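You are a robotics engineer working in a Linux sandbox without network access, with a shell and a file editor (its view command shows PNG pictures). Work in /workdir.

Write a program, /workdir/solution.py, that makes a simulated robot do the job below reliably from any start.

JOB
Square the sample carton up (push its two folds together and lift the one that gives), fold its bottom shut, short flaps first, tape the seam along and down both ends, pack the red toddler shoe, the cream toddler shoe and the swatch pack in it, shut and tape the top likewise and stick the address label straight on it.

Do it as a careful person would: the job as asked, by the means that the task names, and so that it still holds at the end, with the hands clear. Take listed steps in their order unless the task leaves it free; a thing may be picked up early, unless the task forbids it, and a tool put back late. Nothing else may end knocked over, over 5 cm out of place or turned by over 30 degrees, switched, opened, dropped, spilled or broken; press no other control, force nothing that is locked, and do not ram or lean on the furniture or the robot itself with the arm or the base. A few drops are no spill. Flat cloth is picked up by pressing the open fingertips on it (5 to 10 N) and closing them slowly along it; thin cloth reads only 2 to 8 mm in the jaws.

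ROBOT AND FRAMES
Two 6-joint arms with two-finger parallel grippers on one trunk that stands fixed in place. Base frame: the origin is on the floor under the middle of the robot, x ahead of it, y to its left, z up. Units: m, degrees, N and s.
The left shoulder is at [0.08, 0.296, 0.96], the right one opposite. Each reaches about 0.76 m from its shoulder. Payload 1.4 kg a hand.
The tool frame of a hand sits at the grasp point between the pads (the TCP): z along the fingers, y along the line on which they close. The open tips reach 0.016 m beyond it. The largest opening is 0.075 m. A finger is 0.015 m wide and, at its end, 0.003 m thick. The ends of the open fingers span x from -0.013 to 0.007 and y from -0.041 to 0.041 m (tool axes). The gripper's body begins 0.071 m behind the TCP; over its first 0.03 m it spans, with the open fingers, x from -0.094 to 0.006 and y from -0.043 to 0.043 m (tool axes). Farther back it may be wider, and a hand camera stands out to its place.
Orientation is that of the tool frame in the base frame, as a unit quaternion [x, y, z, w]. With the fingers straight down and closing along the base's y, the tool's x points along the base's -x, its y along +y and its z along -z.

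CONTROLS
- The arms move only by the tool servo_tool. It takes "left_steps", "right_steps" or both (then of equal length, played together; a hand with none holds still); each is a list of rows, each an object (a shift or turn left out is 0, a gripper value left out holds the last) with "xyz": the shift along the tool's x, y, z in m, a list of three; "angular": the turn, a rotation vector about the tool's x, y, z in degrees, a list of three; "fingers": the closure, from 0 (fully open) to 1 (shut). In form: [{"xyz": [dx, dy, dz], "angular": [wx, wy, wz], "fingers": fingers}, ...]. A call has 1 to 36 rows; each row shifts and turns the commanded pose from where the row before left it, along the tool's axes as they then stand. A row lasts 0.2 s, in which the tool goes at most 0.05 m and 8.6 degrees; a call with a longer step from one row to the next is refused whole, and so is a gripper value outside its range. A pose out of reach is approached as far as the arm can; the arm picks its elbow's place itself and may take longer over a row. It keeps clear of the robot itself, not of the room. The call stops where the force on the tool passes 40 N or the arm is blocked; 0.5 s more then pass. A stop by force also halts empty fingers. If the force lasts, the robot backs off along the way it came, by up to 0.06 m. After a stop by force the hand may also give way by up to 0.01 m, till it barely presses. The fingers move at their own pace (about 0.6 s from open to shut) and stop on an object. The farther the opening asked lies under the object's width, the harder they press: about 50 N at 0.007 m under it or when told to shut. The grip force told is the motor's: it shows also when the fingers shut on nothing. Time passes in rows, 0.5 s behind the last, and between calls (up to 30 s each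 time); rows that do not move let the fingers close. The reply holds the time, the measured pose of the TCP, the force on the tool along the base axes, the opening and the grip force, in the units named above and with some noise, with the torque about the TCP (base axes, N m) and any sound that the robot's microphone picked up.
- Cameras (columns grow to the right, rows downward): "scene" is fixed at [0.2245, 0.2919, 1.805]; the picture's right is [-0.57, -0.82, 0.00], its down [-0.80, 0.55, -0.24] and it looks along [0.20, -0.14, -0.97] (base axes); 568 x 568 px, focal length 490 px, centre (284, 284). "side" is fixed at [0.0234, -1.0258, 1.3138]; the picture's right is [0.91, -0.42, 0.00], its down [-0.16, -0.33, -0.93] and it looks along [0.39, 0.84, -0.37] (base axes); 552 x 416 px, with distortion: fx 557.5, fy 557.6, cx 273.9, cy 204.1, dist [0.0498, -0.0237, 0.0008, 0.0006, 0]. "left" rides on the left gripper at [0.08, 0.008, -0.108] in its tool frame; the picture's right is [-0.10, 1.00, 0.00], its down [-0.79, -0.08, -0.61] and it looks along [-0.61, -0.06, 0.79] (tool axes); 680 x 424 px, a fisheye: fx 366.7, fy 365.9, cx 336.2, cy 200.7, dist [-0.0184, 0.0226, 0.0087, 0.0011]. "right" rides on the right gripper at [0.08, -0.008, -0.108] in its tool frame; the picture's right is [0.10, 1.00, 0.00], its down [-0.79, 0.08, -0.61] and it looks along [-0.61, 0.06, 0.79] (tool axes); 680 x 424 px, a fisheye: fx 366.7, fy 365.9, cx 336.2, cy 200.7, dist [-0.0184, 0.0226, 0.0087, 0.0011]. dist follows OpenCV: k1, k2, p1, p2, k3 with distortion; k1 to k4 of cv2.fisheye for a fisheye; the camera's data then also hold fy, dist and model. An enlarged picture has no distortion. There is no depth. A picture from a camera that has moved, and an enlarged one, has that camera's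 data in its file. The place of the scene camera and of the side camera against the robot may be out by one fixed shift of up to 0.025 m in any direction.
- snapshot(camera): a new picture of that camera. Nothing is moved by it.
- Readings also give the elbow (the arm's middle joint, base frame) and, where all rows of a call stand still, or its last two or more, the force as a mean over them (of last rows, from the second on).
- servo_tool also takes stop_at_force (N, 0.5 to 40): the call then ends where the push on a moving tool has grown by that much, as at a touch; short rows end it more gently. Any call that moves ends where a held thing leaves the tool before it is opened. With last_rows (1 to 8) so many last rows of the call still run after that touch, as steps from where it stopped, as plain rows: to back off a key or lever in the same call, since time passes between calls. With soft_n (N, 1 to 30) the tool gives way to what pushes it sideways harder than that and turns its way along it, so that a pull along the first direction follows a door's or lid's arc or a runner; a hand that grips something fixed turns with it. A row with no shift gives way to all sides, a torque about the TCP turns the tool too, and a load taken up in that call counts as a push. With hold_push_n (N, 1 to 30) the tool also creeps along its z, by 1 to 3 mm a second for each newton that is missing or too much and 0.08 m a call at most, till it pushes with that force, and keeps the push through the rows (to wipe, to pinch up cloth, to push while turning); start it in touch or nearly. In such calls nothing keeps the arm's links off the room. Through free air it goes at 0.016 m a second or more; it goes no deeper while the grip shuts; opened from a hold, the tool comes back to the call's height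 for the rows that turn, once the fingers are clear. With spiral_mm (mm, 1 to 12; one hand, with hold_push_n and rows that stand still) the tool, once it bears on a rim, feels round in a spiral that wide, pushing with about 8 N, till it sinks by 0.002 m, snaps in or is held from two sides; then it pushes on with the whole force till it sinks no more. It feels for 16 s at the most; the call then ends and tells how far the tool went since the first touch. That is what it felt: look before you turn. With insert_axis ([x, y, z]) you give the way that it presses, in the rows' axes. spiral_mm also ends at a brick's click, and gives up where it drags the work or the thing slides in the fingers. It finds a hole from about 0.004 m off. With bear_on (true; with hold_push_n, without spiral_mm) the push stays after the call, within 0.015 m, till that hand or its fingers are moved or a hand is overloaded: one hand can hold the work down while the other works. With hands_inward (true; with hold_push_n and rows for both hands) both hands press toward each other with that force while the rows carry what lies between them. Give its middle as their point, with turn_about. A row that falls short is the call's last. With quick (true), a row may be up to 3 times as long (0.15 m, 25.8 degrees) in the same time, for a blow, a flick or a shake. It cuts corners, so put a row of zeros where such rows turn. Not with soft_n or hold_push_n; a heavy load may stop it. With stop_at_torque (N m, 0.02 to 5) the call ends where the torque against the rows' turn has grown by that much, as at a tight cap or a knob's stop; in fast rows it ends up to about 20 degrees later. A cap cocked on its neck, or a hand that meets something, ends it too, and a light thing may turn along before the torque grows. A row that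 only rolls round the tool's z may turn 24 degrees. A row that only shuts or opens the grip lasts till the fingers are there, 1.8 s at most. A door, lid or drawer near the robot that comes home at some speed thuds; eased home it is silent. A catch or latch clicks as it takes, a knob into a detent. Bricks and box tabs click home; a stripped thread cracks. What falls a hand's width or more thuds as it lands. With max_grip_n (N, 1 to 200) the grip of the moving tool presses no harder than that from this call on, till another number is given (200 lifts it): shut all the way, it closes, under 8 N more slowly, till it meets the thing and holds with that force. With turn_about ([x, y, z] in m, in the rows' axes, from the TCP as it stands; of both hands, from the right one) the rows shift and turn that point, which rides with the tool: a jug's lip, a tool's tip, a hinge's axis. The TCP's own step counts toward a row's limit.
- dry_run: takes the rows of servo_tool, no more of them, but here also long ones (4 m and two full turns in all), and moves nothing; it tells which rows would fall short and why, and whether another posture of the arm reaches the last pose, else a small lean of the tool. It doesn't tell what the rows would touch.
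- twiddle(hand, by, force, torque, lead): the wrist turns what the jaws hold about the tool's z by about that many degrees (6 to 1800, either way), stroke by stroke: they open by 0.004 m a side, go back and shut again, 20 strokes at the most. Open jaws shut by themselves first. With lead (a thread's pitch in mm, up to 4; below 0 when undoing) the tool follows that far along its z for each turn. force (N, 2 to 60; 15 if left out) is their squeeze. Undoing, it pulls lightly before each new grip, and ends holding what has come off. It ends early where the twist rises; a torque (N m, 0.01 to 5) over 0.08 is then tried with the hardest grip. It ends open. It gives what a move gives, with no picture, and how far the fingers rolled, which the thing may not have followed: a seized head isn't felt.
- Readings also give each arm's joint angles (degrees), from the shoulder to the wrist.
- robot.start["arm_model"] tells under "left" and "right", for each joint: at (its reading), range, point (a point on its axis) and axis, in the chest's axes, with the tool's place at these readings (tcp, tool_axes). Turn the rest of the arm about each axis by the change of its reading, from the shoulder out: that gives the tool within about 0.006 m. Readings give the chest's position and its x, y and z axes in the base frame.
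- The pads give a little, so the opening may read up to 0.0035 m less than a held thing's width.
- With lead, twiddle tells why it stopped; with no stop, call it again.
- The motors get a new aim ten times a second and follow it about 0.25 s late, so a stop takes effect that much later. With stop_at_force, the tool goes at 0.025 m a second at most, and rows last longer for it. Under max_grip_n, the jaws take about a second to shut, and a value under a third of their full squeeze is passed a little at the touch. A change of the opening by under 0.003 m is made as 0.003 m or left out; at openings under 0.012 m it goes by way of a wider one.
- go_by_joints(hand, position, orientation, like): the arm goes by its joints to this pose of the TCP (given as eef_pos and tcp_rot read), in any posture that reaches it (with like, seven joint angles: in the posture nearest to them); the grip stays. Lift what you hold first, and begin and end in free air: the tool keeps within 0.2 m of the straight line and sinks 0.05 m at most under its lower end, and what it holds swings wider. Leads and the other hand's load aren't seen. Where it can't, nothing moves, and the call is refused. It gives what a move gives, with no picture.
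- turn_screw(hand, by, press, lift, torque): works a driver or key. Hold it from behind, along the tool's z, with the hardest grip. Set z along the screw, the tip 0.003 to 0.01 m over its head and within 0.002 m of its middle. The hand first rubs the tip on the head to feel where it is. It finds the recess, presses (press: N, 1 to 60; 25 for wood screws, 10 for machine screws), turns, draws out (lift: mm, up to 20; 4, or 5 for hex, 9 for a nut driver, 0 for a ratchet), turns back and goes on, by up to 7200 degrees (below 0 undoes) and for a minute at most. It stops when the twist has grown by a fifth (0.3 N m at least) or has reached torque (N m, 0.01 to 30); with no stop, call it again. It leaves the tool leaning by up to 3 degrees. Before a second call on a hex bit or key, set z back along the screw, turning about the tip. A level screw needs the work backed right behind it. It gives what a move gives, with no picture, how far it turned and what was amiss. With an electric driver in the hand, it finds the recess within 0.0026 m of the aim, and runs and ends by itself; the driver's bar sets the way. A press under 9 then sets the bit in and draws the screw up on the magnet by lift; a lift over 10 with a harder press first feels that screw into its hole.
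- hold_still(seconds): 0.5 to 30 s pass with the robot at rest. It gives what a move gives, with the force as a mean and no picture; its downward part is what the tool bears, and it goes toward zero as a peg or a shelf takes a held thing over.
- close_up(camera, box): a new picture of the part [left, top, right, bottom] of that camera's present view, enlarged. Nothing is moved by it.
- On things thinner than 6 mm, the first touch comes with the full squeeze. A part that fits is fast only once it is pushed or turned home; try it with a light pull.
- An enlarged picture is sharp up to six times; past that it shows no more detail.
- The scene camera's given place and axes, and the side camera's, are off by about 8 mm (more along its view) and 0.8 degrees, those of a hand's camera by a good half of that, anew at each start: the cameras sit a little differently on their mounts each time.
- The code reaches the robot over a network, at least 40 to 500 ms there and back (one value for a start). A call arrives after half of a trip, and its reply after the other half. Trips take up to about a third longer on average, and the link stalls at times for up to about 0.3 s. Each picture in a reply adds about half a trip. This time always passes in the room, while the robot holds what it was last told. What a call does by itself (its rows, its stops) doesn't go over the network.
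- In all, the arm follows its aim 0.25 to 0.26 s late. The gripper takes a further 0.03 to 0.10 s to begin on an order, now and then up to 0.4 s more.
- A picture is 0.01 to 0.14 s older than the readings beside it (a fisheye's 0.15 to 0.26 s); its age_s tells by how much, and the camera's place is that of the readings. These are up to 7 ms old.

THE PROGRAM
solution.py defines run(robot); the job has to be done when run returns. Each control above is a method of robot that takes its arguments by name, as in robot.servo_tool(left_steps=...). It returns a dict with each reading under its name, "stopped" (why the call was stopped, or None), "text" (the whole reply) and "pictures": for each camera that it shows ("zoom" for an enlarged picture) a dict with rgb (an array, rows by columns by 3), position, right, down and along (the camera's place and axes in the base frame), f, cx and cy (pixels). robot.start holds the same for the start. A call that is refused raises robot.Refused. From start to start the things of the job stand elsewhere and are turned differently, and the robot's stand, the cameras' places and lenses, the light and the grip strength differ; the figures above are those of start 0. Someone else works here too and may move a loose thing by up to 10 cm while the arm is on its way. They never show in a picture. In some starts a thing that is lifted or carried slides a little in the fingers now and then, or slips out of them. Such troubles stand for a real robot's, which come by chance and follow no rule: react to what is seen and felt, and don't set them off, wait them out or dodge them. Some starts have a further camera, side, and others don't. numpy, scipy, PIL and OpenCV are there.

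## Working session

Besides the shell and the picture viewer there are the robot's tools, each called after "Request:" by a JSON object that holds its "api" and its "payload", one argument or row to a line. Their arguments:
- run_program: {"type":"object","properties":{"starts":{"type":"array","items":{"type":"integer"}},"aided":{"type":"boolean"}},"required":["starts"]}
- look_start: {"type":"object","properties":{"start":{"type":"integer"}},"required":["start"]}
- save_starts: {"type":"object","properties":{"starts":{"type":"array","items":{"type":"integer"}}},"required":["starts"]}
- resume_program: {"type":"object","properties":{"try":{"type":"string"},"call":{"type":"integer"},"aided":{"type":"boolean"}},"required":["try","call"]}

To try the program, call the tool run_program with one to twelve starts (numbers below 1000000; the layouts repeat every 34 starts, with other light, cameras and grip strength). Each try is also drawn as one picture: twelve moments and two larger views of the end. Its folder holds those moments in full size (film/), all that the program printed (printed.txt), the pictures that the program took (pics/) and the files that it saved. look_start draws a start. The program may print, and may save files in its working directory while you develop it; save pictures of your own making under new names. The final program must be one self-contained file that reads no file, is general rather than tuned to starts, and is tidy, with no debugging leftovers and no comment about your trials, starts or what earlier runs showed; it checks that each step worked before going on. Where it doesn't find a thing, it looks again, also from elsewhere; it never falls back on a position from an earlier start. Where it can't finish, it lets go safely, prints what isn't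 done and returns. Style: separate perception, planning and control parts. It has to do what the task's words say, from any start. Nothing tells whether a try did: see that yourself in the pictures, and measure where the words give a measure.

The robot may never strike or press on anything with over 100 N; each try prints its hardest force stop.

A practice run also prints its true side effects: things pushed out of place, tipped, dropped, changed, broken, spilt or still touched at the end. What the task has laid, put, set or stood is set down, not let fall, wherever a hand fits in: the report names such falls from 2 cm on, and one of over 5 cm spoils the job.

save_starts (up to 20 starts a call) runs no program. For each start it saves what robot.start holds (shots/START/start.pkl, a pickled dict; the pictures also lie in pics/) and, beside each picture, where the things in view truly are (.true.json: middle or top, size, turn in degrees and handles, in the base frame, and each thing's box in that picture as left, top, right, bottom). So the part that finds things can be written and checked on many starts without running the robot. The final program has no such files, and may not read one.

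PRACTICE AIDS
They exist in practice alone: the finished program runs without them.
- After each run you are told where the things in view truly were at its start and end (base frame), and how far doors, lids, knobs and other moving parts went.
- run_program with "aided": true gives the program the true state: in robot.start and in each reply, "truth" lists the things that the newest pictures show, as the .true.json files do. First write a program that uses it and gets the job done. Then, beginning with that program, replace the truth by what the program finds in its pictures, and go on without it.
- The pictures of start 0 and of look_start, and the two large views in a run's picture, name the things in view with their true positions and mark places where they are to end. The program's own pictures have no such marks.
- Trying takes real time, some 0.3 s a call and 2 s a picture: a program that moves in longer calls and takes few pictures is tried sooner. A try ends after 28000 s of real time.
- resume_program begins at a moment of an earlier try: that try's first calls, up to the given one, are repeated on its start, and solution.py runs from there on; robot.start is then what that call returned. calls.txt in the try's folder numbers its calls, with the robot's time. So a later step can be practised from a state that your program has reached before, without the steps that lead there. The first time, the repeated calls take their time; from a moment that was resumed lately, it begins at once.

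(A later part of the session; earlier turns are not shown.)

```bash
cd /workdir && cat src/a_geometry.py
```

```text
"""Erects, packs, tapes and labels the sample carton with two soft arms.

Parts: GEOMETRY (frames, arm and work models), PERCEPTION (what the pictures show),
PLANNING (hand paths and their rating), CONTROL (driving the arms) and JOB (the steps and their checks).
Lengths are in m, angles in degrees, forces in N.
"""
import copy
import itertools
import math
import re
from contextlib import suppress
from dataclasses import dataclass, field, replace
from functools import partial

import cv2
import numpy as np
from scipy.ndimage import map_coordinates
from scipy.optimize import least_squares
from scipy.spatial.transform import Rotation

# ======================================================================================================
# GEOMETRY
# ======================================================================================================

ZERO = np.zeros(3)
EYE = np.eye(3)
AHEAD, LEFTWARD, UP = EYE
TABLE = 0.74


class Trouble(Exception):
    """A step did not work out."""


def unit(vector):
    vector = np.asarray(vector, float)
    return vector / np.linalg.norm(vector)


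def cos_sin(degrees):
    return math.cos(math.radians(degrees)), math.sin(math.radians(degrees))


def wrap(degrees, period=360):
    return (degrees + period / 2) % period - period / 2


def heading_of(vector):
    return math.degrees(math.atan2(vector[1], vector[0]))


def at_height(point, z):
    return np.array([point[0], point[1], z])


def turn(axis, degrees):
    """Rotation matrix about an axis, or a stack of them for an array of angles."""
    x, y, z = unit(axis)
    cross = np.array([[0, -z, y], [z, 0, -x], [-y, x, 0]])
    angle = np.radians(degrees)[..., None, None]
    return EYE + np.sin(angle) * cross + (1 - np.cos(angle)) * (cross @ cross)


def yaw(degrees):
    c, s = cos_sin(degrees)
    return np.array([[c, -s, 0], [s, c, 0], [0, 0, 1]])


def rotvec(matrix):
    return np.degrees(Rotation.from_matrix(matrix).as_rotvec())


def from_rotvec(degrees):
    return Rotation.from_rotvec(np.radians(degrees)).as_matrix()


def angle_between(first, second):
    return math.degrees(math.acos(np.clip((np.sum(first * second) - 1) / 2, -1, 1)))


def slerp(first, second, share):
    return first @ from_rotvec(rotvec(first.T @ second) * share)


def tool_axes(z, x=None, y=None):
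    """Tool orientation with the fingers along z and its x or y axis as near as can be to the one given."""
    z = unit(z)
    x = unit(np.cross(y, z)) if x is None else unit(x - z * np.dot(x, z))
    return np.column_stack([x, np.cross(z, x), z])


@dataclass
class Box:
    centre: np.ndarray
    axes: np.ndarray
    half: tuple

    def distance(self, points):
        """Signed distance of points from the box."""
        beyond = np.abs((points - self.centre) @ self.axes) - self.half
        return np.linalg.norm(beyond.clip(0), axis=-1) + beyond.max(-1).clip(None, 0)

    def corners(self):
        signs = np.array(list(itertools.product((-1, 1), repeat=3)))
        return self.centre + (signs * self.half) @ self.axes.T


# --- The arms ---

SIDE = {'left': 1, 'right': -1}
JOINT_LOW = np.array([-148, -88, 2, -88, 2, -118.0])
JOINT_HIGH = np.array([173, 118, 175, 88, 178, 118.0])
SHOULDER_OFFSET, UPPER_ARM, FOREARM, FOREARM_CRANK, WRIST_LINK = 0.02, 0.264, 0.25224, 13.76, 0.0739
WRIST_TO_TCP = np.array([0.0441, 0, 0.1664])
TIPS = np.array([0, 0, 0.016])
FULL_OPENING = 0.075


def arm_base(hand):
    return np.array([0.06, 0.3 * SIDE[hand], 0.96])


def forward(hand, joints):
    """TCP, tool axes, elbow and end of the forearm for one or many sets of joint angles."""
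    side = SIDE[hand]
    q = np.moveaxis(np.asarray(joints, float), -1, 0)
    swing = turn(UP, -side * q[0])
    out = swing[..., 0]

    def link(pitch):
        pitch = np.radians(pitch)[..., None]
        return out * np.sin(pitch) + UP * np.cos(pitch)

    elbow = arm_base(hand) + out * SHOULDER_OFFSET + UPPER_ARM * link(q[1])
    forearm_end = elbow + FOREARM * link(q[1] + q[2] - FOREARM_CRANK)
    pitch = q[1] + q[2] + q[3]
    axes = swing @ turn(LEFTWARD, pitch) @ turn(AHEAD, side * (90 - q[4])) @ turn(UP, -side * q[5])
    return forearm_end + WRIST_LINK * link(pitch) + axes @ WRIST_TO_TCP, axes, elbow, forearm_end


def inverse(hand, tcp, axes):
    """Joint angles for one or many tool poses, and how many degrees they keep from the arm's limits."""
    side = SIDE[hand]
    wrist = tcp - axes @ WRIST_TO_TCP - arm_base(hand)
    swing = np.degrees(np.arctan2(wrist[..., 1], wrist[..., 0]))
    local = turn(UP, -swing) @ axes
    x, z = local[..., 0], local[..., 2]
    pitch = (np.arctan2(z[..., 0], z[..., 2]) + np.pi / 4) % (2 * np.pi) - np.pi / 4
    unrolled = np.stack([np.cos(pitch), 0 * pitch, -np.sin(pitch)], -1)
    roll = np.arctan2((x * np.cross(z, unrolled)).sum(-1), (x * unrolled).sum(-1))
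    out = np.hypot(wrist[..., 0], wrist[..., 1]) - SHOULDER_OFFSET - WRIST_LINK * np.sin(pitch)
    rise = wrist[..., 2] - WRIST_LINK * np.cos(pitch)
    reach = np.hypot(out, rise)
    bend = np.arccos(np.clip((reach ** 2 - UPPER_ARM ** 2 - FOREARM ** 2) / (2 * UPPER_ARM * FOREARM), -1, 0.998))
    shoulder = np.arctan2(out, rise) - np.arctan2(FOREARM * np.sin(bend), UPPER_ARM + FOREARM * np.cos(bend))
    elbow = bend + math.radians(FOREARM_CRANK)
    sideways = np.pi / 2 + side * np.arcsin(np.clip(z[..., 1], -1, 1))
    joints = np.degrees(np.stack([0 * roll, shoulder, elbow, pitch - shoulder - elbow, sideways, -side * roll], -1))
    joints[..., 0] = -side * swing
    slack = np.minimum(joints - JOINT_LOW, JOINT_HIGH - joints).min(-1)
    return joints, np.minimum(slack, (UPPER_ARM + FOREARM - 0.003 - reach) * 800)


def jacobian(hand, joints):
    """Motion of the tool (m and rad, base axes) for each radian of each joint."""
    tcp, axes, _, _ = forward(hand, joints + np.vstack([np.zeros(6), np.eye(6) * 0.01]))
    return np.vstack([(tcp[1:] - tcp[0]).T, np.radians(rotvec(axes[1:] @ axes[0].T)).T]) / math.radians(0.01)


@dataclass(frozen=True)
class Aim:
    """Brings the tool's point `at` to `point`, pushing there and bearing a weight that acts at `weight_at`."""
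    point: np.ndarray
    axes: np.ndarray
    opening: float = 0.0
    push: np.ndarray = field(default_factory=ZERO.copy)
    at: np.ndarray = field(default_factory=TIPS.copy)
    weight: float = 0.0
    weight_at: np.ndarray = field(default_factory=ZERO.copy)

    @property
    def tcp(self):
        return self.point - self.axes @ self.at

    def shifted(self, by, **changes):
        return replace(self, point=self.point + by, **changes)

    def toward(self, goal, share):
        start = self.tcp + self.axes @ goal.at
        return replace(goal, point=start + (goal.point - start) * share, axes=slerp(self.axes, goal.axes, share),
                       push=self.push + (goal.push - self.push) * share,
                       weight=self.weight + (goal.weight - self.weight) * share)


# --- The carton ---

LENGTH, WIDTH, HEIGHT, FLAP, BOARD = 0.24, 0.17, 0.101, 0.0855, 0.0036
OPEN, SHUT = (0, 0, 0), (90, 90, 90)


@dataclass(frozen=True)
class Placed:
    """Something that stands on the table; `along` is its long side."""
    centre: np.ndarray
    heading: float

    @property
    def axes(self):
        return yaw(self.heading)

    @property
    def along(self):
        return self.axes[:, 0]

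    @property
    def across(self):
        return self.axes[:, 1]

    def spot(self, along, across, z):
        return at_height(self.centre + self.along * along + self.across * across, z)

    def moved(self, dx, dy, turned=0):
        return replace(self, centre=self.centre + (dx, dy, 0), heading=self.heading + turned)

    def block(self, along, across, low, high):
        """The box that spans these ranges in the thing's own axes, with heights over the table."""
        return Box(self.spot(sum(along) / 2, sum(across) / 2, TABLE + (low + high) / 2), self.axes,
                   ((along[1] - along[0]) / 2, (across[1] - across[0]) / 2, (high - low) / 2))


class FlatCarton(Placed):
    """The carton before it is squared up; `along` runs from the fold that stays down to the one that gives."""
    HALF = (LENGTH + WIDTH) / 2

    def boxes(self):
        panels = []
        for size, along, height, slope, deep in ((LENGTH, -WIDTH, 0.002, 0, 0.137), (WIDTH, LENGTH, 0.005, 2, 0.133),
                                                 (WIDTH, -LENGTH, 0.009, 2, 0.133), (LENGTH, WIDTH, 0.012, 0, 0.137)):
            centre, axes = self.spot(along / 2, 0, TABLE + height), self.axes @ turn(LEFTWARD, -slope)
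            panels += [Box(centre, axes, (size / 2, deep - FLAP, BOARD / 2)), Box(centre, axes, (size / 2 - 0.003, deep, BOARD / 2))]
        return panels


@dataclass(frozen=True)
class Carton(Placed):
    """The squared carton; `along` runs from the left hand's end to the right hand's.

    `upper` and `lower` hold the angles of the (short, near, far) flaps; while the carton lies, `upper` is its near end.
    """
    upper: tuple = OPEN
    lower: tuple = OPEN
    lying: bool = False
    shear: float = 0.0

    @property
    def middle(self):
        if self.lying:
            return at_height(self.centre, TABLE + WIDTH / 2 * cos_sin(self.shear)[0] + BOARD)
        return at_height(self.centre, TABLE + HEIGHT / 2 + (FLAP if self.lower == OPEN else BOARD / 2))

    @property
    def balance_point(self):
        """The empty carton's centre of weight, which lies toward its open end."""
        return self.middle + (-self.across if self.lying else UP) * 0.013 * ((self.upper == OPEN) - (self.lower == OPEN))

    @property
    def rim(self):
        """Height of the upper long flaps' creases."""
        return self.middle[2] + HEIGHT / 2

    @property
    def top(self):
        return self.rim + BOARD / 2

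    def tipped(self):
        """The carton after a quarter turn in which its near side goes up."""
        if self.lying:
            return replace(self, lying=False)
        return replace(self, lying=True, upper=self.lower, lower=self.upper, shear=0.0)

    def flattened(self):
        """The lying carton as it would be if it fell flat."""
        return FlatCarton(self.spot(WIDTH / 2 * (1 + cos_sin(self.shear)[1]), 0, TABLE), self.heading)

    def hollow(self):
        """The room between the walls and the open flaps."""
        return self.block((-LENGTH / 2, LENGTH / 2), (-WIDTH / 2, WIDTH / 2), 0, self.rim + FLAP - TABLE)

    def boxes(self):
        side, tube = (UP, -self.across) if self.lying else (self.across, UP)
        side = turn(tube, self.shear) @ side
        panels = []
        for kind, run, size, offset in ((0, side, WIDTH, self.along * (LENGTH + BOARD) / 2),
                                        (1, self.along, LENGTH, side * (WIDTH + BOARD) / 2)):
            crease = HEIGHT / 2 - BOARD * (1 - kind)
            for sign in (1, -1):
                wall = self.middle + sign * offset
                inward = np.cross(tube, run) * (sign if kind == 0 else -sign)
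                panels.append(Box(wall, np.column_stack([run, tube, inward]), (size / 2, crease, BOARD / 2)))
                for end, angles in ((tube, self.upper), (-tube, self.lower)):
                    c, s = cos_sin(angles[kind * (1 + (sign > 0))])
                    out = end * c + inward * s
                    panels.append(Box(wall + end * crease + out * FLAP / 2, np.column_stack([run, out, inward * c - end * s]),
                                      (size / 2 - 0.003, FLAP / 2, BOARD / 2)))
        return panels


# --- The other things ---

class Gun(Placed):
    """The tape gun lying on its side, head first; the points below are taken from its middle."""
    MID_HEIGHT, GRIPPED, SQUEEZE = 0.029, 0.021, 200
    HANDLE, ROLL, ROLLER = np.array([[-0.0868, -0.0175, 0], [0.026, 0.007, 0], [0.141, -0.050, 0]])
    ROLL_RADIUS, ROLLER_RADIUS = 0.0555, 0.012
    WEIGHT, WEIGHT_AT = 5.4, np.array([0.02, 0, 0])

    @property
    def middle(self):
        return at_height(self.centre, TABLE + self.MID_HEIGHT)

    def handle(self):
        return [Box(self.middle + self.axes @ self.HANDLE, self.axes, (0.0615, 0.0095, 0.014))]

    def boxes(self):
        roll = [Box(self.middle + self.axes @ self.ROLL, yaw(angle), (self.ROLL_RADIUS, 0.023, self.MID_HEIGHT))
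                for angle in (0, 45, 90, 135)]
        return self.handle() + roll + [self.block((0.08, 0.154), (-0.063, 0.0), 0, 0.058)]


class Shoe(Placed):
    """`along` points to the toe, off whose dome the jaws would slide; GRIPS is where they hold (least, liked, most)."""
    SIZE, GRIPPED, SQUEEZE, GRIPS = (0.141, 0.05, 0.045), 0.037, 25, (-0.024, -0.012, -0.003)

    def boxes(self):
        length, width, height = self.SIZE
        return [self.block((-length / 2, length / 2), (-width / 2, width / 2), 0, height)]


class Swatch(Shoe):
    SIZE, GRIPPED, GRIPS = (0.075, 0.046, 0.025), 0.045, (-0.018, 0, 0.018)


@dataclass(frozen=True)
class Label(Placed):
    """The label; `along` points to the end that stands out of its feeder, and rises by `slope` while it hangs from that end."""
    HALF, GRIPPED, SQUEEZE = (0.057, 0.038), 0.0, 200
    FEEDER_HEIGHT, DROOP = 0.075, 15
    slope: float = 0.0

    def sheet(self):
        return [Box(self.centre, self.axes @ turn(LEFTWARD, -self.slope), (*self.HALF, 0.0002))]

    def boxes(self):
        return self.sheet() + [self.block((-0.086, 0.034), (-0.06, 0.06), 0, self.FEEDER_HEIGHT)]
```

```bash
cd /workdir && sed -n 1,370p src/c_planning.py
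```

```text
# ======================================================================================================
# PLANNING
# ======================================================================================================

# --- Room for the arms ---

FINGER_BALLS = np.array([(x, side * y, z, radius) for x, y, z, radius in (
    (-0.003, 0, 0.008, 0.005), (0, 0.002, -0.02, 0.006), (-0.035, 0.003, -0.02, 0.006),
    (-0.002, 0.008, -0.055, 0.01), (-0.065, 0.008, -0.055, 0.01)) for side in (1, -1)])
HAND_BALLS = np.array([(x, y, -0.087, 0.016) for x in (-0.08, -0.044, -0.008) for y in (-0.029, 0.029)]
                      + [(-0.044, 0, -0.13, 0.033), (-0.044, 0, -0.17, 0.04), (0.04, 0, -0.122, 0.012), (0.092, 0, -0.124, 0.024)])
NO_BALLS = np.zeros((0, 4))
TRUNK = Box(np.array([0, 0, 0.66]), EYE, (0.165, 0.435, 0.205))
SHOULDERS = np.array([(0.08, 0.3 * side, z, 0.055) for side in (1, -1) for z in (0.88, 0.92, 0.96)])
UNSEEN_THINGS = Box(np.array([0.55, 0, TABLE]), EYE, (0.35, 0.7, 0.08))
WORK_DEPTH = 0.42
JOINT_MARGIN, CLEARANCE = 7, 0.014
FINGERS_DOWN = np.array([[0, -1, 0], [-1, 0, 0], [0, 0, -1.0]])


def arm_balls(hand, joints, opening, load=NO_BALLS):
    """Balls (x, y, z, radius) round an arm, from its fingertips to its shoulder, and round what it holds."""
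    tcp, axes, elbow, forearm_end = forward(hand, joints)
    local = np.vstack([FINGER_BALLS, HAND_BALLS, load])
    spread = np.r_[np.resize((0.5, -0.5), len(FINGER_BALLS)), np.zeros(len(local) - len(FINGER_BALLS))][:, None] * LEFTWARD
    tool = tcp[..., None, :] + (local[:, :3] + np.asarray(opening)[..., None, None] * spread) @ np.swapaxes(axes, -1, -2)
    links = [elbow + (forearm_end - elbow) * share for share in (1, 0.8, 0.6, 0.4, 0.2, 0)]
    links += [elbow + (arm_base(hand) - elbow) * share for share in (0.25, 0.5, 0.75, 1)]
    centres = np.concatenate([tool, np.stack(links, -2)], -2)
    return np.concatenate([centres, np.broadcast_to(np.r_[local[:, 3], [0.042] * len(links)], centres.shape[:-1])[..., None]], -1)


def gap_to_boxes(balls, boxes):
    return np.min([(box.distance(balls[..., :3]) - balls[..., 3]).min(-1) for box in boxes] + [np.ones(balls.shape[:-2])], axis=0)


def gap_between(first, second):
    apart = np.linalg.norm(first[..., :, None, :3] - second[..., None, :, :3], axis=-1)
    return (apart - first[..., :, None, 3] - second[..., None, :, 3]).min((-1, -2), initial=1)


def gap_to_robot_and_table(balls):
    outer = balls[..., len(FINGER_BALLS):-9, :]
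    return np.min([(outer[..., 2] - outer[..., 3]).min(-1) - TABLE, gap_to_boxes(balls[..., :-9, :], [TRUNK]),
                   gap_between(balls[..., :-8, :], SHOULDERS), gap_between(balls[..., :-9, :], balls[..., -4:, :]) - 0.015], axis=0)


@dataclass
class Bench:
    """What stands on the table, and the table's front edge as (slope, offset)."""
    edge: tuple
    things: dict

    def boxes(self, *but):
        slope, offset = self.edge
        back = Placed(np.array([offset, 0, TABLE]), -heading_of((1, slope))).block((WORK_DEPTH, 1), (-0.3, 0.1), 0, 0.15)
        return [back] + [box for name, thing in self.things.items() if name not in but for box in thing.boxes()]

    def room_for(self, carton):
        """How far the carton keeps from the other things, and its footing from the table's edge."""
        flat = isinstance(carton, FlatCarton)
        length, width = (carton.HALF, HEIGHT / 2) if flat else (LENGTH / 2, HEIGHT / 2 if carton.lying else WIDTH / 2)
        footing = carton.block((-length, length), (-width, width), 0, 0).corners()
        width += FLAP * (flat or carton.lying)
        outline = edge_points([carton.block((-length, length), (-width, width), 0.02, 0.02)])
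        beyond = footing[:, 0] - np.polyval(self.edge, footing[:, 1])
        return [beyond.min(), min(box.distance(outline).min() for box in self.boxes()) + (0.006 if flat else -0.01)]


@dataclass
class Stroke:
    """The phases of a piece of work, each with the hands' paths.

    All of a hand but its first `bare` balls keeps off the boxes of the `work`, with a margin that is smaller by `snug`.
    """
    phases: dict
    work: list = ()
    bare: int = len(FINGER_BALLS)
    snug: float = 0.0
    load: np.ndarray = field(default_factory=NO_BALLS.copy)
    gaps: list = ()
    result: object = None
    place: object = None
    strain: float = 0.0
    cost: float = 0.0

    @property
    def sound(self):
        return self.strain < 0.8

    def tracks(self):
        """Each hand's aims through all phases, in step."""
        tracks = {hand: [] for paths in self.phases.values() for hand in paths}
        for paths in self.phases.values():
            count = max(len(path) for path in paths.values())
            for hand, track in tracks.items():
                path = paths.get(hand) or track[-1:] or next(later[hand][:1] for later in self.phases.values() if hand in later)
                track += path + path[-1:] * (count - len(path))
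        return tracks

    def strains(self, boxes):
        """For each aim and each limit: 0 while the margin is kept, 1 at the limit."""
        slacks, gaps, arms = [], [self.gaps], []
        for hand, track in self.tracks().items():
            joints, slack = inverse(hand, np.array([aim.tcp for aim in track]), np.array([aim.axes for aim in track]))
            balls = arm_balls(hand, joints, [aim.opening for aim in track], self.load if hand == 'left' else NO_BALLS)
            own = np.concatenate([balls[:, :len(FINGER_BALLS) + len(HAND_BALLS)], balls[:, -10:]], axis=1)
            slacks.append(slack)
            gaps += [gap_to_boxes(own, boxes), gap_to_boxes(own[:, self.bare:], self.work) + self.snug, gap_to_robot_and_table(own)]
            arms.append(balls)
        if len(arms) == 2:
            gaps.append(gap_between(*arms) - 0.004)
        return np.concatenate([1 - np.concatenate(slacks) / JOINT_MARGIN, 1 - np.concatenate(gaps) / CLEARANCE]).clip(0)


def tune(build, place, bench, movable=False, but=(), **ranges):
    """The stroke build(place, **values) that best keeps its margins.

    Each range is (low, liked, high) or (low, liked, high, weight). With `movable`, the place is sought too.
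    """
    if movable:
        ranges.update(dx=(-0.15, 0, 0.15), dy=(-0.15, 0, 0.15), turned=(-50, 0, 50))
    low, liked, high, weight = np.array([(*span, 1)[:4] for span in ranges.values()], float).T
    boxes = bench.boxes(*but)

    def stroke_for(x):
        values = dict(zip(ranges, low + x * (high - low)))
        spot = place.moved(values.pop('dx'), values.pop('dy'), values.pop('turned')) if movable else place
        stroke = build(spot, **values)
        return replace(stroke, place=spot, gaps=[*stroke.gaps, *(bench.room_for(spot) if movable else ())])

    start = np.clip((liked - low) / (high - low), 0.005, 0.995)
    best = least_squares(lambda x: np.r_[stroke_for(x).strains(boxes), weight * (x - start)], start,
                         bounds=(0, 1), max_nfev=22, ftol=0.01, xtol=0.002)
    stroke = stroke_for(best.x)
    return replace(stroke, strain=stroke.strains(boxes).max(), cost=best.cost)


def cheapest(strokes):
    return min(strokes, key=lambda stroke: stroke.cost)


def best_place(plan, carton, bench):
    """Where the carton should stand for a plan, with the stroke that goes with it."""
    return cheapest(plan(carton.moved(0, 0, wrap(heading - carton.heading)), bench, movable=True)
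                    for heading in (np.clip(carton.heading, -100, -80), -115, -62))


def find_route(hand, start, goal, opening, load, boxes, other):
    """A way in joint angles that keeps off the boxes and the other arm's balls, and by how much it fails to."""
    shares = np.linspace(0, 1, 31)
    blend = np.array([np.interp(shares, (0, 1 / 3, 2 / 3, 1), row) for row in np.eye(4)]).T
    reach = np.array([1, 1, 0.8, 0.6, 0.5, 0.4])

    def gaps(joints):
        balls = arm_balls(hand, joints, opening, load)
        return np.min([gap_to_boxes(balls[..., :-4, :], boxes), gap_between(balls, other), gap_to_robot_and_table(balls),
                       balls[..., 0, 2] - TABLE, np.linalg.norm((balls[..., -10, :3] - arm_base(hand))[..., :2], axis=-1) - 0.08], axis=0)

    ends = gaps(np.array([start, goal])) - 0.002

    def rate(knots):
        ways = blend @ knots
        away = [np.linalg.norm((ways - end) * reach, axis=-1) for end in (start, goal)]
        found = gaps(ways)
        lack = (np.minimum(np.minimum(ends[0] + away[0] / 1500, ends[1] + away[1] / 1500), 0.025) - found).clip(0)
        length = np.linalg.norm(np.diff(knots, axis=1) * reach, axis=(1, 2))
        return lack.sum(-1) * 3000 + length, lack.max(-1), (min(0.004, *ends) - found.min(-1)).clip(0)

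    random = np.random.default_rng(0)
    tries = np.linspace(start, goal, 4)[None]
    for spread in (12, 25, 40, 12, 40, 25, 12, 40, 25, 12, 6, 6, 0):
        costs, lacks, fails = rate(tries)
        best = costs.argmin()
        if lacks[best] < 0.004 or not spread:
            return blend @ tries[best], fails[best]
        tries = np.repeat(tries[best][None], 30, axis=0)
        noise = spread * (random.normal(size=(29, 1, 6)) + random.normal(size=(29, 2, 6)) / 2) * random.uniform(size=(29, 1, 6))
        tries[1:, 1:3] = (tries[1:, 1:3] + noise).clip(JOINT_LOW + (30, 50, 5, 5, 5, 5), JOINT_HIGH - (60, 5, 5, 5, 5, 5))


def aim_of(hand, joints, like):
    tcp, axes, _, _ = forward(hand, joints)
    return replace(like, point=tcp + axes @ like.at, axes=axes)


def aside(hand, swing):
    """The hand drawn back beside its shoulder, swung outward by so much."""
    return aim_of(hand, np.array([-swing, -8, 100, 76, 90, -40]), Aim(ZERO, EYE))


def hand_axes(place, hand, pitch=0.0, lean=0.0, roll=0.0):
    """Fingers down at the work: pitched away from the robot, the hand leant to its own side, its camera rolled outward."""
    side = SIDE[hand]
    return place.axes @ turn(AHEAD, pitch) @ turn(LEFTWARD, -side * lean) @ yaw(-side * roll) @ FINGERS_DOWN


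def both(aim, *keys, hands=tuple(SIDE)):
    return {hand: [aim(hand, *key) for key in keys] for hand in hands}


def of_hand(hand, left, right):
    return left if hand == 'left' else right


# --- Looking with the hands ---

def line_of_sight(distance):
    return np.array([0.08, 0, -0.108]) + distance * np.array([-0.42, 0, 0.91])


def plan_peek(spot, bench, work):
    """The nearer hand's camera looks down on a spot of the table."""
    hand = 'left' if spot[1] > 0 else 'right'

    def build(place, distance, **angles):
        aim = Aim(place.centre, hand_axes(place, hand, **angles), FULL_OPENING, at=line_of_sight(distance))
        return Stroke({'come': {hand: [aim]}}, [UNSEEN_THINGS, *work], 0)

    return tune(build, Placed(at_height(spot, TABLE), -90), bench, distance=(0.28, 0.42, 0.48), pitch=(-20, 0, 40), lean=(-30, 0, 30))


def plan_sight(flat, bench, pitch, lean, roll):
    """Both hands' cameras look at the flat carton."""
    def build(place, distance, apart, nearer, **angles):
        def aim(hand):
            axes = hand_axes(place, hand, *(angles[f'{hand}_{name}'] for name in ('pitch', 'lean', 'roll')))
            return Aim(place.spot(-SIDE[hand] * apart, -nearer, TABLE), axes, FULL_OPENING, at=line_of_sight(distance))

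        return Stroke({'come': both(aim, ())}, [place.block((-0.5, 0.5), (-0.3, 0.3), 0, 0.08), place.block((0, 0), (-1, 1), 0, 1)], 0)

    angles = {f'{hand}_{name}': (angle - 25, angle, angle + 25, 2) for hand in SIDE
              for name, angle in (('pitch', pitch), ('lean', lean), ('roll', roll))}
    return tune(build, Placed(flat.centre, -90), bench, distance=(0.24, 0.32, 0.36), apart=(0, 0.04, 0.12), nearer=(-0.06, 0, 0.1), **angles)


# --- The flat carton ---

def plan_drag(flat, bench, goal):
    """Two fingertips press on the flat carton and slide it toward the goal."""
    def build(flat, share, line, apart, nearer, pitch, lean):
        def state(part):
            return flat.moved(*(goal.centre - flat.centre)[:2] * part * share, (goal.heading - flat.heading) * part * share)

        def aim(hand, part, height, force):
            grip = Placed(state(part).centre, line + state(part).heading - state(0.5).heading)
            axes = hand_axes(Placed(ZERO, -90), hand, pitch, lean)
            return Aim(grip.spot(-SIDE[hand] * apart, -nearer, TABLE + height), axes, push=-UP * force)

        phases = {'come': both(aim, (0, 0.1, 0), (0, 0.025, 0)),
                  'press': both(aim, (0, 0.011, 0), (0, 0.011, 3)),
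                  'pull': both(aim, *[(min(part / 6, 1), 0.011, 3) for part in range(1, 10)]),
                  'go': both(aim, (1, 0.1, 0))}
        return Stroke(phases, result=state(1))

    return tune(build, flat, bench, share=(0.3, 1, 1, 3), line=(-130, -90, -50), apart=(0.07, 0.11, 0.115),
                nearer=(-0.02, 0, 0.02), pitch=(-10, 10, 35), lean=(0, 15, 35))


def plan_square(flat, bench, movable=False):
    """The left tip stops the fold that stays down; the right one lifts the other and takes the tube past square."""
    face = np.array([0, 0.008, -0.016])

    def build(flat, pitch, lean, across, slide):
        along = flat.along

        def aim(hand, x, z, lean, push=ZERO, at=TIPS):
            axes = turn(flat.across, -SIDE[hand] * lean) @ hand_axes(flat, hand, pitch)
            return Aim(flat.spot(x - flat.HALF, across, TABLE + z), axes, push=push, at=at)

        def pair(*rows):
            return {'left': [left for left, _ in rows], 'right': [right for _, right in rows]}

        def beside(z, push=ZERO):
            return aim('left', -0.011, z, 0, push), aim('right', 0.425, z, 0, push)

        def squeeze(force, z, up):
            return aim('left', 0.005, 0, lean, along * force - UP * 2), aim('right', 0.418, z, 0, UP * up - along * force)

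        def rise(angle, force, inward=0, outward=lean, at=TIPS):
            c, s = cos_sin(angle)
            push = (along + UP * WIDTH * s / (LENGTH + WIDTH * c)) * force
            shift, climb = (slide * min(angle - 55, 35) / 35, 0.015) if at is face and angle >= 55 else (0, 0)
            x, z = (0.242, 0.007) if at is face else (0.246, -0.004)
            return (aim('left', 0.005 + shift + climb * c / s, climb, outward, push),
                    aim('right', x + shift + WIDTH * c, z + WIDTH * s, -inward, -push, at))

        def over(angle, inward, press, pull=1.1):
            c, s = cos_sin(angle + 2)
            push = (UP * c - along * s) * pull - (along * c + UP * s) * press
            return aim('right', 0.242 + slide + WIDTH * c, 0.007 + WIDTH * s, -inward, push, face)

        back = over(110, 15, 0, 0)
        away = aim('left', slide - 0.17, 0.16, 20)
        phases = {
            'come': pair(beside(0.13), beside(0.07), beside(0.045), beside(0.015)),
            'touch': pair(beside(0, -UP * 2)),
            'close': pair(squeeze(6, 0, -2)),
            'lift': pair(squeeze(10, 0, 0), squeeze(10, 0.02, 2)),
            'press': pair(*[squeeze(force, 0.02, 1) for force in (16, 20, 24, 28)]),
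            'raise': pair(rise(14, 22), rise(20, 17), rise(30, 12)),
            'open': pair(rise(42, 7), rise(55, 3), rise(70, 2), rise(80, 1.5), *[rise(angle, 0) for angle in (60, 40, 25, 15)]),
            'regrip': {'left': [aim('left', -0.001, 0, lean)],
                       'right': [rise(15, 0)[1].shifted(along * 0.015), rise(20, 0, at=face)[1].shifted(along * 0.016)]},
            'erect': pair(*[rise(*row, at=face) for row in ((22, 3), (35, 2.5), (48, 2), (55, 1.5, 5), (65, 1.5, 12),
                                                            (78, 1.5, 22, 28), (90, 1.5, 32, 35), (97, 1.5, 35, 38))]),
            'bear': {'right': [over(95, 35, 3)]},
            'yield': {'left': [aim('left', slide - 0.025, 0.04, 38), away]},
            'overbend': {'right': [over(110, 35, 2), over(125, 30, 1.5), over(140, 20, 1), over(150, 15, 0.5)]},
            'ease': {'right': [over(140, 15, 0), over(125, 15, 0), over(110, 15, 0)]},
            'go': {'right': [back.shifted(UP * 0.07 + along * 0.03)]}}
        landing = np.array([(*path[2].point, 0.012) for path in phases['come'].values()])[:, None]
        return Stroke(phases, bench.things['gun'].boxes(), bare=0, snug=0.014, gaps=gap_to_boxes(landing, bench.boxes()),
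                      result=Carton(flat.spot(LENGTH / 2 + slide - flat.HALF, 0, TABLE), flat.heading, lying=True))

    return tune(build, flat, bench, movable, ['gun'], pitch=(0, 10, 32, 2), lean=(21, 24, 27, 2), across=(-0.025, 0, 0.025),
                slide=(0.09, 0.12, 0.13))


# --- Moving the squared carton ---

def plan_stand(carton, bench, goal):
    """The tube is too limp to be squeezed, so one hand stands it up by its upper long flap; it comes down close to the goal."""
    def build(carton, hand, first, last, lean, along, pull, goal_x, goal_y, goal_turn):
        after = Carton(goal.centre, goal.heading, shear=-7.0).moved(goal_x, goal_y, goal_turn)
        height, length = 2 * (carton.middle[2] - TABLE) - BOARD / 2, HEIGHT + 2 * FLAP

        def footing(angle):
            """The far lower edge, on which the tube rolls."""
            start, end = carton.spot(0, length / 2, TABLE), after.spot(0.01, -WIDTH / 2 - BOARD, TABLE)
            share = np.interp(angle, (9, 40, 90 - last), (0, pull, 1))
            return Placed(start + (end - start) * share, carton.heading + (after.heading - carton.heading) * share)

        def aim(angle, up=0.0, opening=0.0, back=0.0):
            c, s = cos_sin(angle)
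            edge, reach = footing(angle), length - 0.015
            axes = hand_axes(edge, hand, np.clip(90 - angle, last, first), lean, 90)
            return Aim(edge.spot(-SIDE[hand] * along, height * s - reach * c, TABLE + height * c + reach * s + up) - axes[:, 2] * back, axes, opening, at=ZERO)

        phases = {'come': [aim(0, 0, 0.05, back) for back in (0.065, 0.045)],
                  'grasp': [aim(0, 0, 0.05)],
                  'hook': [aim(4, 0.004, 0.035), aim(9, 0, 0.02)],
                  'swing': [aim(angle, 0.012 * (angle > 95 - first)) for angle in np.linspace(18, 90 - last, 8)] + [aim(90 - last, -0.003)],
                  'set': [aim(90 - last, 0, 0.03), aim(90, 0, 0.03)],
                  'go': [aim(90, 0.02, 0.04, 0.035)]}
        far_corners = np.array([(*footing(angle).spot(end * LENGTH / 2, height * cos_sin(angle)[1], TABLE + 0.14), 0)
                                for end in (-1, 1) for angle in (9, 25, 40)])
        return Stroke({name: {hand: path} for name, path in phases.items()}, result=after,
                      gaps=[*bench.room_for(after), gap_to_boxes(far_corners, bench.boxes()) + 0.03])

    return cheapest(tune(partial(build, hand=hand), carton, bench, first=(62, 78, 85, 2), last=(0, 0, 22, 2), lean=(-10, 25, 46, 0.5),
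                         along=(0, 0.01, 0.05), pull=(0.2, 0.45, 0.9, 0.5), goal_x=(-0.08, 0, 0.08, 2), goal_y=(-0.08, 0, 0.08, 2),
                         goal_turn=(-30, 0, 30, 2)) for hand in SIDE)


def plan_tip(carton, bench, goal, movable=False):
    """Both hands squeeze the end walls and turn the carton's near side up; it comes down close to the goal."""
    def build(carton, first, short, left_lean, right_lean, goal_x, goal_y, goal_turn):
        after = replace(carton.tipped(), centre=goal.centre, heading=goal.heading).moved(goal_x, goal_y, goal_turn)
        start, end = carton.balance_point, after.balance_point
        low, high = start[2] - TABLE, end[2] - TABLE

        def aim(hand, angle, lift, gap, force, ease=0):
            c, s = cos_sin(angle)
            share = min(1, angle / (90 - short))
            frame = Placed(ZERO, carton.heading + (after.heading - carton.heading) * share)
            rest = cos_sin(max(angle, 90 - short))
            pin = start + (end + after.across * (low * rest[1] - high * rest[0] - low) - start) * share
            inward = frame.along * SIDE[hand]
```

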